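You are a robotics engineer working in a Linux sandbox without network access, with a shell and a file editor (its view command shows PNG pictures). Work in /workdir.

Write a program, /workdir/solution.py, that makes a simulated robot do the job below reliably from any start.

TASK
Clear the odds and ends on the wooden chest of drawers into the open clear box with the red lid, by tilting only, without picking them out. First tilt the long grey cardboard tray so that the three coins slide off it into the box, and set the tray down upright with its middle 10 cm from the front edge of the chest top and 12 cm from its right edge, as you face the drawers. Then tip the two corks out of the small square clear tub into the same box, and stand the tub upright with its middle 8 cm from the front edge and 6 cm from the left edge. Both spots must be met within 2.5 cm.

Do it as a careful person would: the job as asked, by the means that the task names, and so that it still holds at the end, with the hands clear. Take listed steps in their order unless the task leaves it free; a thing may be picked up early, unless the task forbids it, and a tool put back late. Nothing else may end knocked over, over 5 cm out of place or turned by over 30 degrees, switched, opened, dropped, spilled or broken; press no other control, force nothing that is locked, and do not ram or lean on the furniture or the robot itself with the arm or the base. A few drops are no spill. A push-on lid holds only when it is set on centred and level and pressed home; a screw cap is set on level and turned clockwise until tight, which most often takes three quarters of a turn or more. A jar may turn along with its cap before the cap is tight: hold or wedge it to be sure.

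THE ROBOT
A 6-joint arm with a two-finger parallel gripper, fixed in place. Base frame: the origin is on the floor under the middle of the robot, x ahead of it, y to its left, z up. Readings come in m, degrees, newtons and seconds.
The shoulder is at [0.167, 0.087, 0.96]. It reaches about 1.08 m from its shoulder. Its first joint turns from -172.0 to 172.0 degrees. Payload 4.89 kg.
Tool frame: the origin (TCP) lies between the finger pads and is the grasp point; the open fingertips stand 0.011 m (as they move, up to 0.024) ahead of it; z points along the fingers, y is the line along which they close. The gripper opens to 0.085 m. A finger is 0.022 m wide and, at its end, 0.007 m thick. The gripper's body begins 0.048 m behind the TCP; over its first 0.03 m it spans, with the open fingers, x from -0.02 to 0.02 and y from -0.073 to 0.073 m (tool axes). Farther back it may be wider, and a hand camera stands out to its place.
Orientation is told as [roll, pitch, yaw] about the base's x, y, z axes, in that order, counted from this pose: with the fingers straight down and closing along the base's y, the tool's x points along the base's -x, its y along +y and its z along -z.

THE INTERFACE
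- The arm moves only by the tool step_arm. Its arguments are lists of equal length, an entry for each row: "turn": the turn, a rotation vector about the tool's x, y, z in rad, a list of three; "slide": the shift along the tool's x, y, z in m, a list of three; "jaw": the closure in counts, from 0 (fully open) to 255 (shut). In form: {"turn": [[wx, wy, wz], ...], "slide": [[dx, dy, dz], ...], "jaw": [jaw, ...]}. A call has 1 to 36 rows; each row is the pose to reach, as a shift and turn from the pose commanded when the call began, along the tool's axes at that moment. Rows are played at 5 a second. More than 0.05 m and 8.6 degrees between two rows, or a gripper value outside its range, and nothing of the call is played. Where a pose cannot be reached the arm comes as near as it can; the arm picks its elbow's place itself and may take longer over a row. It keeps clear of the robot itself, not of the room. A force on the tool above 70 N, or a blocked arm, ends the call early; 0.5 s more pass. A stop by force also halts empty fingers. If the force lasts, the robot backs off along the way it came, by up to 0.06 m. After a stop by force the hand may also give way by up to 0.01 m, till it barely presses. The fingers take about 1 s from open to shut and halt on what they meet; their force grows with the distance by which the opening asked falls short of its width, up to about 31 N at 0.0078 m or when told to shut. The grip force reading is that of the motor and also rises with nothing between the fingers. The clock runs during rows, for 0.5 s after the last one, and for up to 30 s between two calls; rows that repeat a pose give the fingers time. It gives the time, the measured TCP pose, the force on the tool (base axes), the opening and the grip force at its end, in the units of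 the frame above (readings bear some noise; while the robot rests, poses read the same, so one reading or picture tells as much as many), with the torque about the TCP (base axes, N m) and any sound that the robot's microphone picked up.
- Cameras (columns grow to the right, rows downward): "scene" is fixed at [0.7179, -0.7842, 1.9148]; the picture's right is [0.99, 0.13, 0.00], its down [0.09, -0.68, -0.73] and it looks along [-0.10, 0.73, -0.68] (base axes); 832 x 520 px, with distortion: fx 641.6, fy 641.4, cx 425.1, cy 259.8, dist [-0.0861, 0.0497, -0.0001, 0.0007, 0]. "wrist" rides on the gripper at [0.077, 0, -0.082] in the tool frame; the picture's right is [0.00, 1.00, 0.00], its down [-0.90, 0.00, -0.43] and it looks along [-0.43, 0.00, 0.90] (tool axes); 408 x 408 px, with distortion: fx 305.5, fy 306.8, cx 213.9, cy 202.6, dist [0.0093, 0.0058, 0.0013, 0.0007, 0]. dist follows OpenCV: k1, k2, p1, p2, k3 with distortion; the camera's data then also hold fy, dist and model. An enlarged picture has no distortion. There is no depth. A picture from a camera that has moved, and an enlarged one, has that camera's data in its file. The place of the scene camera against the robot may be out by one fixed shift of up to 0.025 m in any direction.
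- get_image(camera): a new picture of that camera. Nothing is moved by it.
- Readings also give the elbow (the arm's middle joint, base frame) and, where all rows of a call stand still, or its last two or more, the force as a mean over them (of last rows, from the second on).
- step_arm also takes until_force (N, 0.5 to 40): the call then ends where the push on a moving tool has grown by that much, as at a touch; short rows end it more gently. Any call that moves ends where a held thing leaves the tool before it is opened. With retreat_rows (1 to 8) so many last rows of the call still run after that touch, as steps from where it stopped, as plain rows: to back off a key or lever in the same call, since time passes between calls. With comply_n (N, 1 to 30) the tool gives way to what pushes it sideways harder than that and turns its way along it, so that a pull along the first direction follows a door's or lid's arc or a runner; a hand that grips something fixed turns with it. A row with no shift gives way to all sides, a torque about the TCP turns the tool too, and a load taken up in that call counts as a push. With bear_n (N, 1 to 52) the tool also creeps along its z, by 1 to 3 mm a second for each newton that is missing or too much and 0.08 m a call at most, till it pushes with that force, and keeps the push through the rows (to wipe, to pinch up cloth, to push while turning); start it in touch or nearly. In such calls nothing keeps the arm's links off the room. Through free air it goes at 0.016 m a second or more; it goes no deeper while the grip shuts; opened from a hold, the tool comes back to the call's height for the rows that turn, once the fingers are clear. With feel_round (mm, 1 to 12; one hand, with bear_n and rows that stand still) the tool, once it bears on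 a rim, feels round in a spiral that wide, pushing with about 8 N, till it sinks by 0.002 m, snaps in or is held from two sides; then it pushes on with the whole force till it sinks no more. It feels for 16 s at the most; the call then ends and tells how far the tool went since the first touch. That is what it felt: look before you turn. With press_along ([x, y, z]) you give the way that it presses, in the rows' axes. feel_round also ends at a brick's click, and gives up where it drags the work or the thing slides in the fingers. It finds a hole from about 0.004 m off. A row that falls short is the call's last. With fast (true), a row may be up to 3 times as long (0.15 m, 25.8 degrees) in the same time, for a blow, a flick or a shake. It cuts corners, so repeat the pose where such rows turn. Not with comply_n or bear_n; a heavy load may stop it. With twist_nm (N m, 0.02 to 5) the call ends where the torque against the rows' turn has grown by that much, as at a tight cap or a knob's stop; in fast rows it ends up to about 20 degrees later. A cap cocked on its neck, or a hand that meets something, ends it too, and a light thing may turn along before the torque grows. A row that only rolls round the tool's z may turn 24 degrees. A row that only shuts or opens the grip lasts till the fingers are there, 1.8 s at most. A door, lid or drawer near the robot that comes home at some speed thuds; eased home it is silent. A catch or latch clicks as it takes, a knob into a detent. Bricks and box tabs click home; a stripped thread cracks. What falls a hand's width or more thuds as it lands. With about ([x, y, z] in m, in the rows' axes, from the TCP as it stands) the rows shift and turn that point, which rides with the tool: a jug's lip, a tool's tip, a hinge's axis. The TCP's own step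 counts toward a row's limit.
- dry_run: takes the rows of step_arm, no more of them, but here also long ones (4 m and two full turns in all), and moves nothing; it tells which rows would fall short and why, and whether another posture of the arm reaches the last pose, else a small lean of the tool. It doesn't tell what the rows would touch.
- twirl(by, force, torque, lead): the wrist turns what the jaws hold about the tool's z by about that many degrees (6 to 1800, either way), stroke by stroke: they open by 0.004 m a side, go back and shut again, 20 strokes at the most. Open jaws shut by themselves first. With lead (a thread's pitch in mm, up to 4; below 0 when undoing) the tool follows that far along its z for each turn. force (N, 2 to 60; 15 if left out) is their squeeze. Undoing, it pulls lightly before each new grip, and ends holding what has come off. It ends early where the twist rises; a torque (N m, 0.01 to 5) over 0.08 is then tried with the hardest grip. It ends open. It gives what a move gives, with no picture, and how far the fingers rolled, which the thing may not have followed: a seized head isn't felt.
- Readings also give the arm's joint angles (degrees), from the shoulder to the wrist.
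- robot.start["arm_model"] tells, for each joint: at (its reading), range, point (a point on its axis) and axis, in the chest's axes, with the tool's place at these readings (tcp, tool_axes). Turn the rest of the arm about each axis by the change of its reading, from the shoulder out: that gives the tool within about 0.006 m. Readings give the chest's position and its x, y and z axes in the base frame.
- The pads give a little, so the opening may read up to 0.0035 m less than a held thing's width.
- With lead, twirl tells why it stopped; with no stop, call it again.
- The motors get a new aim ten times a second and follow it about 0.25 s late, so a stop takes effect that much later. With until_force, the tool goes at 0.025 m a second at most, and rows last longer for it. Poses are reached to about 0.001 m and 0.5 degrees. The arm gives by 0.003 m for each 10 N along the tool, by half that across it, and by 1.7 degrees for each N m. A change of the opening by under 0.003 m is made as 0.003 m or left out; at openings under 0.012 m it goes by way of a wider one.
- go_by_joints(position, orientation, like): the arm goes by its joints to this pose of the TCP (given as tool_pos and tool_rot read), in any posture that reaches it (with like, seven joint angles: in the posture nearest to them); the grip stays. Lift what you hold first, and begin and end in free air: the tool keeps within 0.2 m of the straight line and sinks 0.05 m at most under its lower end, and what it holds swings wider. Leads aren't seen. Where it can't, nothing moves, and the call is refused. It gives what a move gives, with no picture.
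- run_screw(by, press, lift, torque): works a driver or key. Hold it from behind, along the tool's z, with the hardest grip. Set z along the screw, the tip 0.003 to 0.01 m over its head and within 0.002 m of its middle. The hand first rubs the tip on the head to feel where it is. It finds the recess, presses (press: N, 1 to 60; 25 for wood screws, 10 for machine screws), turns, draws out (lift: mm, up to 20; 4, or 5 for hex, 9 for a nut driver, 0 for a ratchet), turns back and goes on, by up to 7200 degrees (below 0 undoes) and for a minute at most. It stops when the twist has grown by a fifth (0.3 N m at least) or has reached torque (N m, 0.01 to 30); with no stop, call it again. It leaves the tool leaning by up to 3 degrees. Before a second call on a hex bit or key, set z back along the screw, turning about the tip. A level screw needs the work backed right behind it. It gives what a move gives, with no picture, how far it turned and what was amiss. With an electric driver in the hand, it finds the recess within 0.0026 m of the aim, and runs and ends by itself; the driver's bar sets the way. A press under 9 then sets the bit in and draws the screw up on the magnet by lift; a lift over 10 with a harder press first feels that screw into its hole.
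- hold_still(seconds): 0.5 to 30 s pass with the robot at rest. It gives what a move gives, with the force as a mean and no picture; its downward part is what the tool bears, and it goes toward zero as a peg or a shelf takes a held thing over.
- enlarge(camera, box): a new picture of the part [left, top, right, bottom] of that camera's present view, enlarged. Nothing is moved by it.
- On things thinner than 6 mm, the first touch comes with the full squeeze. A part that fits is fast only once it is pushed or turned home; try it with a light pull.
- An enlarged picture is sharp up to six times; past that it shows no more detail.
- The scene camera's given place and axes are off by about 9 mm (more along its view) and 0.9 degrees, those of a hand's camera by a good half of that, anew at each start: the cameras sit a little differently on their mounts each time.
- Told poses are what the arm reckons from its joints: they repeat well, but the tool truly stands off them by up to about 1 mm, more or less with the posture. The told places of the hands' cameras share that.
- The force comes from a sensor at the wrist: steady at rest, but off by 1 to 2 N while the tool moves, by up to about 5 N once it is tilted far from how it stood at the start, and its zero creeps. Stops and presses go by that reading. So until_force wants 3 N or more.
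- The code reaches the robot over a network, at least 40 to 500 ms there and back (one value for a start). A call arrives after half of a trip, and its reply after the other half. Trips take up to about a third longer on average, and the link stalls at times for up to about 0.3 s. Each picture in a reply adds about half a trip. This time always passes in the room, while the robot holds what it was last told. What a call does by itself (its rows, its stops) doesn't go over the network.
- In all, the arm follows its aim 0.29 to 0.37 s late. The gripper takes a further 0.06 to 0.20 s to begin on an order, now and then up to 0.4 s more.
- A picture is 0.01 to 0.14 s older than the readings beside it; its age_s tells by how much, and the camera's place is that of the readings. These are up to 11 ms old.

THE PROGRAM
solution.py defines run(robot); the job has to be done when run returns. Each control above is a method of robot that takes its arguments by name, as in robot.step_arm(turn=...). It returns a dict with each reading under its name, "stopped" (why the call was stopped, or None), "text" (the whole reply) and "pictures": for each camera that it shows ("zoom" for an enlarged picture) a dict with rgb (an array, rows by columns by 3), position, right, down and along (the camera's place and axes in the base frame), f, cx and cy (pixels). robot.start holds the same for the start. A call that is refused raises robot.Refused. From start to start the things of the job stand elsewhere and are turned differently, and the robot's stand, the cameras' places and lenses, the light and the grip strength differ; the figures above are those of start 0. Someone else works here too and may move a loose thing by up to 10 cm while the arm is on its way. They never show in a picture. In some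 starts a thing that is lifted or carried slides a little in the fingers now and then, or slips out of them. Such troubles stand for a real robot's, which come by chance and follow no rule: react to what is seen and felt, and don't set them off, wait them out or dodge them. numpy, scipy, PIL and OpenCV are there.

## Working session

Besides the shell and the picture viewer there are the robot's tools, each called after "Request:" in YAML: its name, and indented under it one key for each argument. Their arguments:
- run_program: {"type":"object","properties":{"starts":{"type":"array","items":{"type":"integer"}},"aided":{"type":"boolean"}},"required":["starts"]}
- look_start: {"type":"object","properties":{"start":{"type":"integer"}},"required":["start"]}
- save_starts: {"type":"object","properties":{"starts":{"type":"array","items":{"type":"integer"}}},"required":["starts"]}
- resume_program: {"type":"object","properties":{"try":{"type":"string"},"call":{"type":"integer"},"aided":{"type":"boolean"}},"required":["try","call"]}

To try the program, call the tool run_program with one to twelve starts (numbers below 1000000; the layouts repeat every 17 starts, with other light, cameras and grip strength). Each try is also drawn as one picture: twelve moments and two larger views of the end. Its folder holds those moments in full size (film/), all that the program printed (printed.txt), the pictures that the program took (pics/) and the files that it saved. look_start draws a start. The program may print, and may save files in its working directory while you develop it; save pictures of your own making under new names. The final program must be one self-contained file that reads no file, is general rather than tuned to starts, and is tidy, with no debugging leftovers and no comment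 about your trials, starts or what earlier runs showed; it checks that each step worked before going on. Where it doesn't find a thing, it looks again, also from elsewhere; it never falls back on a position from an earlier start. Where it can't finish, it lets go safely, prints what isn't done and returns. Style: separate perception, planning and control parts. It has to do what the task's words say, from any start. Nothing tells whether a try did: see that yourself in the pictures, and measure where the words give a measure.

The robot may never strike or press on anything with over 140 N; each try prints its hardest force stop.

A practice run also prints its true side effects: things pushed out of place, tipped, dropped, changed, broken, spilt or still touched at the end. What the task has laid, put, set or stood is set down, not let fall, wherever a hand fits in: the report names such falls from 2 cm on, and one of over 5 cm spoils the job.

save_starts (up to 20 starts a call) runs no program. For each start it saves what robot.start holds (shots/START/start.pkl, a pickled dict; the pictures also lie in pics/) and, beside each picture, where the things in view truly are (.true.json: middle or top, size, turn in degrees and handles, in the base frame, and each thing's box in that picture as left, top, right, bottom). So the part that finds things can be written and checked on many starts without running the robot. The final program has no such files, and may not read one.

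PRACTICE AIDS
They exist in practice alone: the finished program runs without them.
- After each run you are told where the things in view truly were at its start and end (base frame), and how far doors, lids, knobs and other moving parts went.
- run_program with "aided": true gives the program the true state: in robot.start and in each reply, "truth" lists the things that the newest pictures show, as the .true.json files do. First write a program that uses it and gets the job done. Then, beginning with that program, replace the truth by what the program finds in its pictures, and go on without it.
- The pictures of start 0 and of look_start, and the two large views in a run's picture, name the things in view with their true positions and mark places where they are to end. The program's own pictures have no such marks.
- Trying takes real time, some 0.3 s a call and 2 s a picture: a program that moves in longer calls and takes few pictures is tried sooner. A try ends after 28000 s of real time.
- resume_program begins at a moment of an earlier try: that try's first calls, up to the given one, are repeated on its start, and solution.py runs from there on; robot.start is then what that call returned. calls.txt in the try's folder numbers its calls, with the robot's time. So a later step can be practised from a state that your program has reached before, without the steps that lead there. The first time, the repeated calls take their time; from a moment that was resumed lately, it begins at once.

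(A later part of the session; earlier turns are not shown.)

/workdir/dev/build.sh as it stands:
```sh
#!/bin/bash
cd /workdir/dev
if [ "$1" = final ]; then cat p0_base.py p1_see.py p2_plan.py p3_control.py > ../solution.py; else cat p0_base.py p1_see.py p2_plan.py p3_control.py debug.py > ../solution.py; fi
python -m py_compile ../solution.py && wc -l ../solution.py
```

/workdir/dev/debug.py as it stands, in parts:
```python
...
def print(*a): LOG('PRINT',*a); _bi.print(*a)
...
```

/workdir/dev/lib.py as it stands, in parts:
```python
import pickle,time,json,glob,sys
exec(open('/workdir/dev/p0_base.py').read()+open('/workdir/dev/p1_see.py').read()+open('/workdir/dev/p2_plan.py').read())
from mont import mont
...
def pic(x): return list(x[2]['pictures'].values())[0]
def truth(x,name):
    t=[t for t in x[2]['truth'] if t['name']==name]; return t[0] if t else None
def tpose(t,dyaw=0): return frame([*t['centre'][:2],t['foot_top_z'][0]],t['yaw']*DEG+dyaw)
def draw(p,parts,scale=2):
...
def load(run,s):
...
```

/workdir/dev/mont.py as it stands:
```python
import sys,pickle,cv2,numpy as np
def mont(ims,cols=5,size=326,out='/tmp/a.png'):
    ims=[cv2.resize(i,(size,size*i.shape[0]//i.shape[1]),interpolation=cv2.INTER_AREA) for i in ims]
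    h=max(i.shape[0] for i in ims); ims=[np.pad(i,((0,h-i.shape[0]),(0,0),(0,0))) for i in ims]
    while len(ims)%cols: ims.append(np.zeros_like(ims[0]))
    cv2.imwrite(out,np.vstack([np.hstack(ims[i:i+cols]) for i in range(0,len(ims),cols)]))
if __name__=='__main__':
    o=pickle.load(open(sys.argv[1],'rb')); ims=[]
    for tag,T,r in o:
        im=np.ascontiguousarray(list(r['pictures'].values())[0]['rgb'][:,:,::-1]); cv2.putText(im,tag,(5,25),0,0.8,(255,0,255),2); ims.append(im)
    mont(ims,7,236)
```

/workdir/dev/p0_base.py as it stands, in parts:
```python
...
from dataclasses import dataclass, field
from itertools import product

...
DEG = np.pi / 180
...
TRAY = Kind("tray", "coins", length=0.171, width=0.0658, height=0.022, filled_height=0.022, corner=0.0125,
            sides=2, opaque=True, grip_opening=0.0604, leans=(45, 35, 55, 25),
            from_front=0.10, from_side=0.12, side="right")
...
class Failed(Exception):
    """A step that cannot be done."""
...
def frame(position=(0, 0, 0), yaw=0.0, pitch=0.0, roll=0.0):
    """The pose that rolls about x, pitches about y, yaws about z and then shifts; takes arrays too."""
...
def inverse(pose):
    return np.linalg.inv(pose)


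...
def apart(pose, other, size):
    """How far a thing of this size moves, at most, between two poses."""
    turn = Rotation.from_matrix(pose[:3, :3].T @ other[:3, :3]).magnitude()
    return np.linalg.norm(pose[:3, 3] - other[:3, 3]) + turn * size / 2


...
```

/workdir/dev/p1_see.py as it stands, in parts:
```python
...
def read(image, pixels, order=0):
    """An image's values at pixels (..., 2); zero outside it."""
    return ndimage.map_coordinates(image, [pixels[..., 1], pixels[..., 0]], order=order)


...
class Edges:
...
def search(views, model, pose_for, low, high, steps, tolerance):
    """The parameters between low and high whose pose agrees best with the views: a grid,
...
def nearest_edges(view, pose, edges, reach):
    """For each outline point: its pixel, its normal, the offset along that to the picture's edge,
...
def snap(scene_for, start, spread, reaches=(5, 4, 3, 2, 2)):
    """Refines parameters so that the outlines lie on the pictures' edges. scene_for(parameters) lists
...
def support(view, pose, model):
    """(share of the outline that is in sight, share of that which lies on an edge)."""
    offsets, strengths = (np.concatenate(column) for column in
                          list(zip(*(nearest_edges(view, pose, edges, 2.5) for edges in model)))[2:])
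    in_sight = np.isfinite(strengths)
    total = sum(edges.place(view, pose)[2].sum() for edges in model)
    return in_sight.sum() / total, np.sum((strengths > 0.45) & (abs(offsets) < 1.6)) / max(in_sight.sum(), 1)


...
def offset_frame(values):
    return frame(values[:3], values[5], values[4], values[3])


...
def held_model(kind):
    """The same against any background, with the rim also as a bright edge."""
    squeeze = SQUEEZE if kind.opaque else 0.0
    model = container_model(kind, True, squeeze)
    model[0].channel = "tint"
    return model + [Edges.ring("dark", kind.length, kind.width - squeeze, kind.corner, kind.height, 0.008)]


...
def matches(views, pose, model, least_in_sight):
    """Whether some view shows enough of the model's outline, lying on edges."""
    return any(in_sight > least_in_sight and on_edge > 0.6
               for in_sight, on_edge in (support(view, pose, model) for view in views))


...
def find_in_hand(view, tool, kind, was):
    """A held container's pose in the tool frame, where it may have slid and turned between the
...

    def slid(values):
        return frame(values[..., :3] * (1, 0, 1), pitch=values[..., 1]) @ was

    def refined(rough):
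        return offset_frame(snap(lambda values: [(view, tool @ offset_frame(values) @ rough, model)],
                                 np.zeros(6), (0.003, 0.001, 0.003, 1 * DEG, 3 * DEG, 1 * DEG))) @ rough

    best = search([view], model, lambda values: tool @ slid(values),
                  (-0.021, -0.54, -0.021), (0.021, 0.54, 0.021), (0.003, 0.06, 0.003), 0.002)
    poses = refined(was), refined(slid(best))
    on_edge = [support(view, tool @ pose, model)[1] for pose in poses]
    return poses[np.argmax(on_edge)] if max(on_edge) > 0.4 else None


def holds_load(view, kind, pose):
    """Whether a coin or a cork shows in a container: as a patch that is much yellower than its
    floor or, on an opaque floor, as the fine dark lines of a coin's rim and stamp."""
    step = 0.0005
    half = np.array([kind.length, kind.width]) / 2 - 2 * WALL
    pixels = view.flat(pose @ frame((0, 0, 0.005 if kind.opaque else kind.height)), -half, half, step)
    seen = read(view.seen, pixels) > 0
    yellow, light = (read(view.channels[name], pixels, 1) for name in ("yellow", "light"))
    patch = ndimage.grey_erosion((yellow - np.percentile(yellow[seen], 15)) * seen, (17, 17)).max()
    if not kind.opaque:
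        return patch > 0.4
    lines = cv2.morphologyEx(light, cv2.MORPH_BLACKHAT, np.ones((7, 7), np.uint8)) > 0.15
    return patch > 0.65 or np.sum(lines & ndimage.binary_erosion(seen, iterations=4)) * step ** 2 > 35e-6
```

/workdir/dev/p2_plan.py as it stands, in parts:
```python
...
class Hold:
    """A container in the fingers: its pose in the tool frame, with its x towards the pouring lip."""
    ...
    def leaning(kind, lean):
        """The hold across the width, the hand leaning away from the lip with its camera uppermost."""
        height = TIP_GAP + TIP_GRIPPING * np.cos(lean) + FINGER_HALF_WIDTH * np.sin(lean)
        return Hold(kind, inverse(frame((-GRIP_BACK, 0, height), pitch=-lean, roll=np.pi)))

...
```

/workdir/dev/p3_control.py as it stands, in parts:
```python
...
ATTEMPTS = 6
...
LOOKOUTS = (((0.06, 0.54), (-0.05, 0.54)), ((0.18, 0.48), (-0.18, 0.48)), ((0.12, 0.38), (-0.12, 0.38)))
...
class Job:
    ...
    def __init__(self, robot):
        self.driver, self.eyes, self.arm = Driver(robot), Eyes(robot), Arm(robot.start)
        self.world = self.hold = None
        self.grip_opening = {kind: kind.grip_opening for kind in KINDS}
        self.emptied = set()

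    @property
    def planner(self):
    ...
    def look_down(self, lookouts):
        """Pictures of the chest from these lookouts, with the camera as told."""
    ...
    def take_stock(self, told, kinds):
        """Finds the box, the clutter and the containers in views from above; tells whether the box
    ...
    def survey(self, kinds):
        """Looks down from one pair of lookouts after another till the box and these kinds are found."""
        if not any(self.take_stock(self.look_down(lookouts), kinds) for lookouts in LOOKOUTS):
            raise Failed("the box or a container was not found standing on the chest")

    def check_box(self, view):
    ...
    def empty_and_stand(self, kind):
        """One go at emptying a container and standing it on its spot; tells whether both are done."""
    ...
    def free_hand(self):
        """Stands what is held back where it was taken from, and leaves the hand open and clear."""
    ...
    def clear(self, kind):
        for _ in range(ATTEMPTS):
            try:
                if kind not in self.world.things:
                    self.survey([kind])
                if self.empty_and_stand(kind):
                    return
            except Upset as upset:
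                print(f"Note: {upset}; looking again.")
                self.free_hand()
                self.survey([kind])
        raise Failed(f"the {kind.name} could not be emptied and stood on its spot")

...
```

```bash
cd /workdir/dev; python - <<'E'
s=open('p1_see.py').read()
s=s.replace("list(zip(*(nearest_edges(view, pose, edges, 2.5) for edges in model)))[2:])","list(zip(*(nearest_edges(view, pose, edges, 3.5) for edges in model)))[2:])")
s=s.replace("(abs(offsets) < 1.6)) / max","(abs(offsets) < 2.4)) / max")
open('p1_see.py','w').write(s)
E
OMP_NUM_THREADS=1 python t_replay.py 011 3,4,6,9,11,12,13,14,15,16 none,blur
```

```text
011 3 none chest 2 far 2 farsup 91 near 2 nearsup 81 hand 2 tilt 1
011 4 none chest 2 far 1 farsup 96 near 2 nearsup 83 hand 3 tilt 3
011 6 none chest 2 far 2 farsup 93 near 3 nearsup 76 hand 4 tilt 2
011 9 none chest 2 far 2 farsup 90 near 2 nearsup 74 hand 4 tilt 3
011 11 none chest 3 far 3 farsup 82 near 2 nearsup 93 hand 3 tilt 3
011 12 none chest 3 far 3 farsup 86 near 2 nearsup 87 hand 3 tilt 3
011 13 none chest 4 far 4 farsup 82 near 4 nearsup 75 hand 21 tilt 17 !! 21 box
011 14 none chest 3 far 3 farsup 89 near 1 nearsup 82 hand 4 tilt 4
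011 15 none chest 1 far 2 farsup 95 near 2 nearsup 80 hand 4 tilt 3
011 16 none chest 3 far 3 farsup 86 near 2 nearsup 73 hand 2 tilt 2
011 3 blur chest 1 far 6 farsup 83 near 3 nearsup 75 hand 1 tilt 1
011 4 blur chest 2 far 15 farsup 74 near 2 nearsup 76 hand 3 tilt 3
011 6 blur chest 2 far 3 farsup 79 near 2 nearsup 71 hand 4 tilt 2
011 9 blur chest 2 far 5 farsup 75 near 3 nearsup 60 hand 4 tilt 3 !! 11 near none
011 11 blur chest 3 far 12 farsup 61 near 3 nearsup 85 hand 3 tilt 3
011 12 blur chest 4 far 4 farsup 70 near 3 nearsup 85 hand 3 tilt 2 !! 17 tub none
011 13 blur chest 5 far 5 farsup 70 near 4 nearsup 70 hand 22 tilt 5 !! 5 hand none, 6 hand none, 17 tray none, 21 box
011 14 blur chest 3 far 4 farsup 75 near 2 nearsup 83 hand 5 tilt 3
011 15 blur chest 2 far 3 farsup 86 near 3 nearsup 73 hand 5 tilt 3
011 16 blur chest 3 far 4 farsup 77 near 3 nearsup 68 hand 3 tilt 2
```

```bash
cd /workdir/dev; cat > t_a.py <<'E'
from lib import *
np.set_printoptions(precision=3,suppress=True,linewidth=220)
sh,w,view=load('011',13)
ims=[]
kind=TRAY
v,T=view(4); t=truth(sh[4],'egg tray')
near=min((tpose(t,k*np.pi) for k in range(2)),key=lambda q:-q[:3,0]@T[:3,0]); was=inverse(T)@near
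print(was, Hold.leaning(TRAY,45*DEG).pose)
for i in(5,6):
    v,T=view(i,False); model=held_model(kind)
    for w0 in (was,Hold.leaning(TRAY,45*DEG).pose):
        h=find_in_hand(v,T,kind,w0); print(None if h is None else (apart(h,w0,kind.length),support(v,T@h,model)),support(v,T@w0,model))
    h=find_in_hand(v,T,kind,was)
    ims.append(draw(pic(sh[i]),[(v,T@was,model)]))
    ims.append(draw(pic(sh[i]),[(v,None if h is None else T@h,model)]))
    y=v.channels['tint']; ims.append(cv2.cvtColor(cv2.resize(np.clip(y*250,0,255).astype(np.uint8),None,fx=2,fy=2),8))
mont(ims,3,600)
E
OMP_NUM_THREADS=1 python t_a.py
```

```text
[[ 0.709  0.     0.705 -0.008]
 [ 0.003 -1.    -0.003  0.003]
 [ 0.705  0.004 -0.709  0.019]
 [ 0.     0.     0.     1.   ]] [[ 0.707  0.     0.707 -0.011]
 [-0.    -1.     0.    -0.   ]
 [ 0.707 -0.    -0.707  0.023]
 [ 0.     0.     0.     1.   ]]
(np.float64(0.03665878912431822), (np.float64(0.6111111111111112), np.float64(0.5151515151515151))) (np.float64(0.6666666666666666), np.float64(0.24074074074074073))
(np.float64(0.004257899333790416), (np.float64(0.6666666666666666), np.float64(0.8333333333333334))) (np.float64(0.6851851851851852), np.float64(0.3783783783783784))
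(np.float64(0.046002758237185574), (np.float64(0.7592592592592593), np.float64(0.4634146341463415))) (np.float64(0.6666666666666666), np.float64(0.24074074074074073))
(np.float64(0.004775579372535146), (np.float64(0.6666666666666666), np.float64(0.75))) (np.float64(0.6851851851851852), np.float64(0.36936936936936937))
```

View /tmp/a.png

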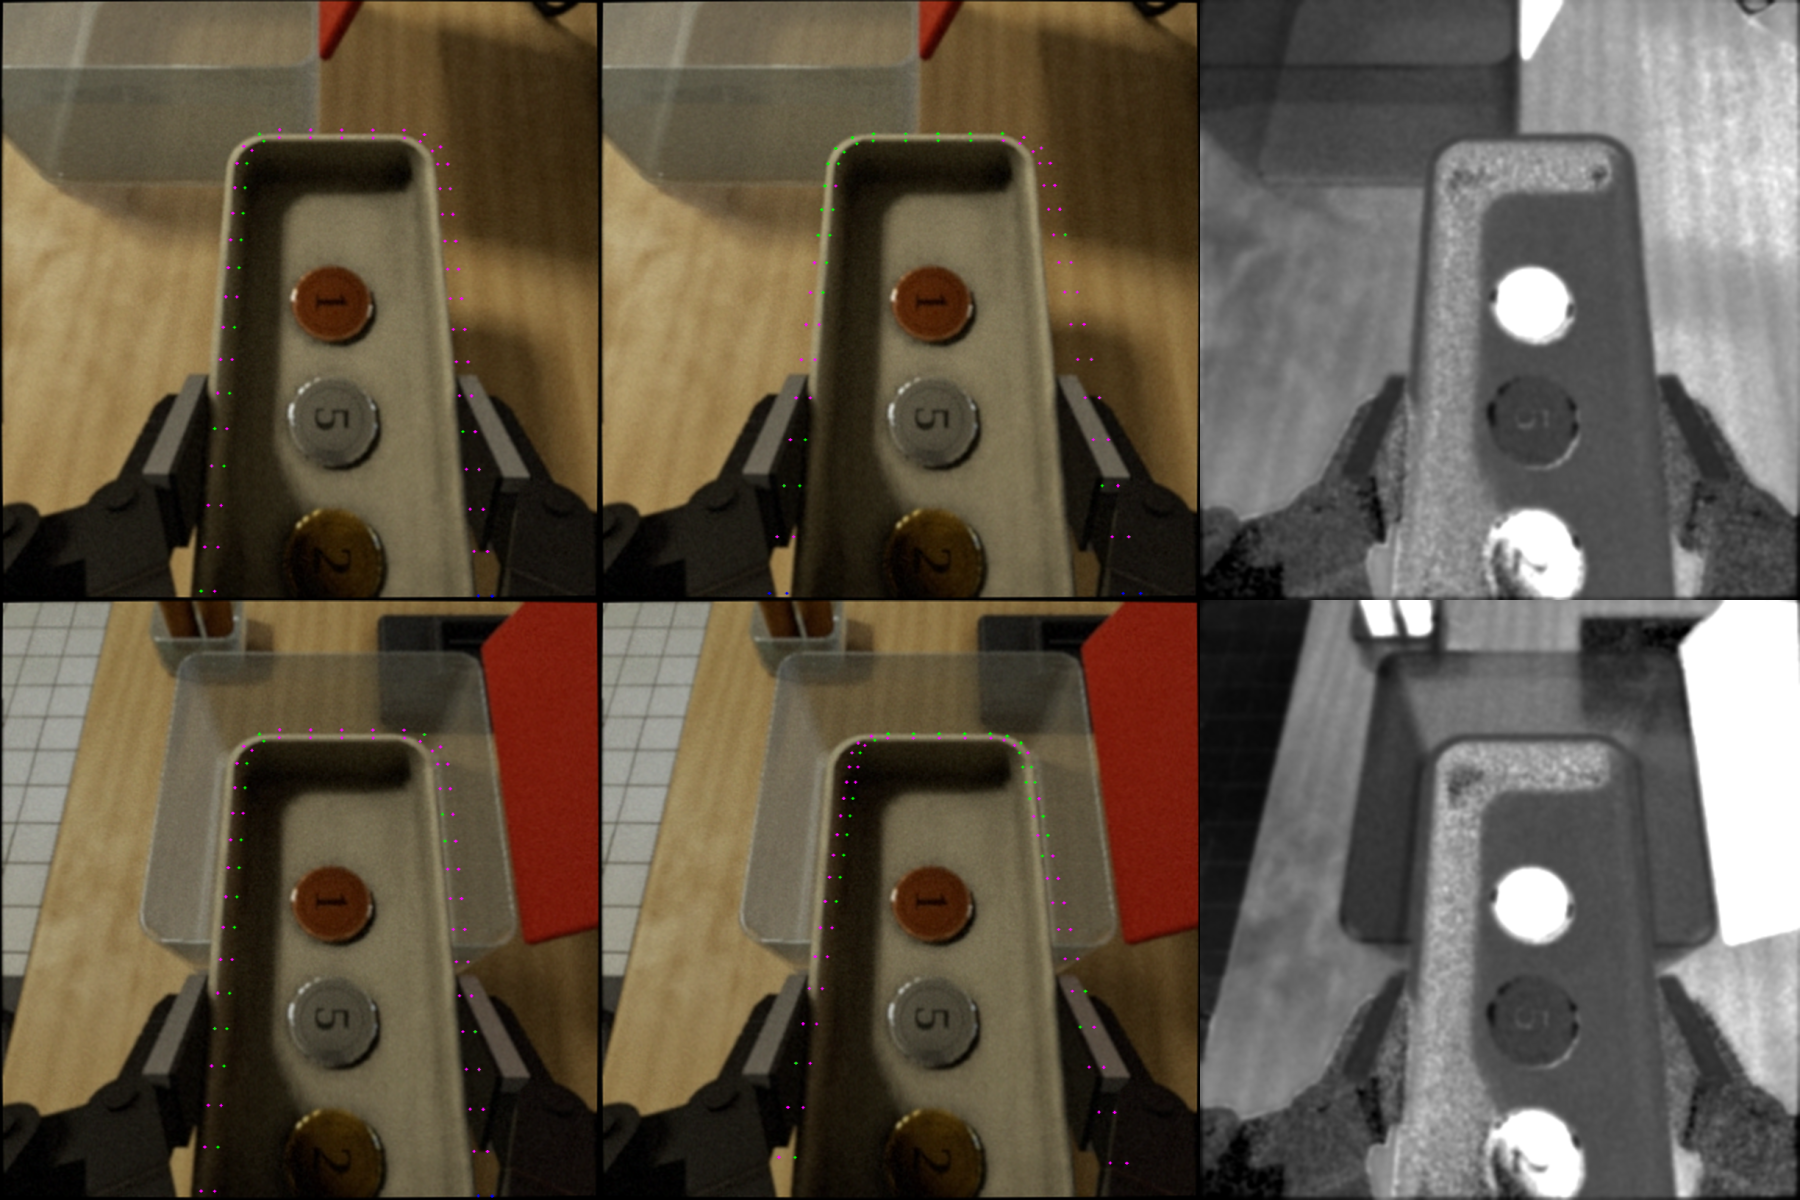

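```bash
cd /workdir/dev; cp -r /workdir/dev /workdir/dev_bak1 2>/dev/null; python - <<'E'
s=open('p1_see.py').read()
old=s[s.index("    def slid(values):\n        return frame(values[..., :3] * (1, 0, 1)"):s.index("def holds_load")]
new='''    def slid(values):
        return frame(values[..., :3], pitch=values[..., 3]) @ was

    def refined(rough):
        return offset_frame(snap(lambda values: [(view, tool @ offset_frame(values) @ rough, model)],
                                 np.zeros(6), (0.003, 0.001, 0.003, 1 * DEG, 3 * DEG, 1 * DEG))) @ rough

    span = np.array([0.021, 0.002, 0.021, 0.54])
    best = search([view], model, lambda values: tool @ slid(values), -span, span, (0.003, 0.002, 0.003, 0.06), 0.002)
    near, far = refined(was), refined(slid(best))
    near_on_edge, far_on_edge = (support(view, tool @ pose, model)[1] for pose in (near, far))
    if far_on_edge > max(0.5, near_on_edge + 0.05):
        return far
    return near if near_on_edge > 0.5 else None


'''
s=s.replace(old,new)
s=s.replace("return any(in_sight > least_in_sight and on_edge > 0.6\n","return any(in_sight > least_in_sight and on_edge > 0.55\n")
open('p1_see.py','w').write(s)

s=open('p3_control.py').read()
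s=s.replace('''        if not any(self.take_stock(self.look_down(lookouts), kinds) for lookouts in LOOKOUTS):
            raise Failed("the box or a container was not found standing on the chest")
''','''        views = []
        for _ in LOOKOUTS:
            views += self.look_down(next(self.lookouts))
            if self.take_stock(views, kinds):
                return
        raise Failed("the box or a container was not found standing on the chest")
''')
s=s.replace('''        self.emptied = set()
''','''        self.emptied = set()
        self.lookouts = cycle(LOOKOUTS)
''')
s=s.replace('''        for _ in range(ATTEMPTS):
            try:
                if kind not in self.world.things:
                    self.survey([kind])
                if self.empty_and_stand(kind):
                    return
            except Upset as upset:
                print(f"Note: {upset}; looking again.")
                self.free_hand()
                self.survey([kind])
''','''        known = kind in self.world.things
        for _ in range(ATTEMPTS):
            try:
                if not known:
                    self.survey([kind])
                known = True
                if self.empty_and_stand(kind):
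                    return
            except Upset as upset:
                print(f"Note: {upset}; looking again.")
                known = False
                self.free_hand()
''')
open('p3_control.py','w').write(s)
s=open('p0_base.py').read()
s=s.replace("from itertools import product","from itertools import cycle, product")
open('p0_base.py','w').write(s)
E
OMP_NUM_THREADS=1 python t_replay.py 011 9,12,13 none,blur; ./build.sh
```

```text
011 9 none chest 2 far 2 farsup 90 near 2 nearsup 74 hand 3 tilt 2
011 12 none chest 3 far 3 farsup 86 near 2 nearsup 87 hand 3 tilt 3
011 13 none chest 4 far 4 farsup 82 near 4 nearsup 75 hand 3 tilt 2 !! 21 box
011 9 blur chest 2 far 5 farsup 75 near 3 nearsup 56 hand 3 tilt 2
011 12 blur chest 4 far 4 farsup 57 near 3 nearsup 85 hand 3 tilt 2
011 13 blur chest 5 far 5 farsup 60 near 4 nearsup 70 hand 4 tilt 3 !! 21 box
1357 ../solution.py
```

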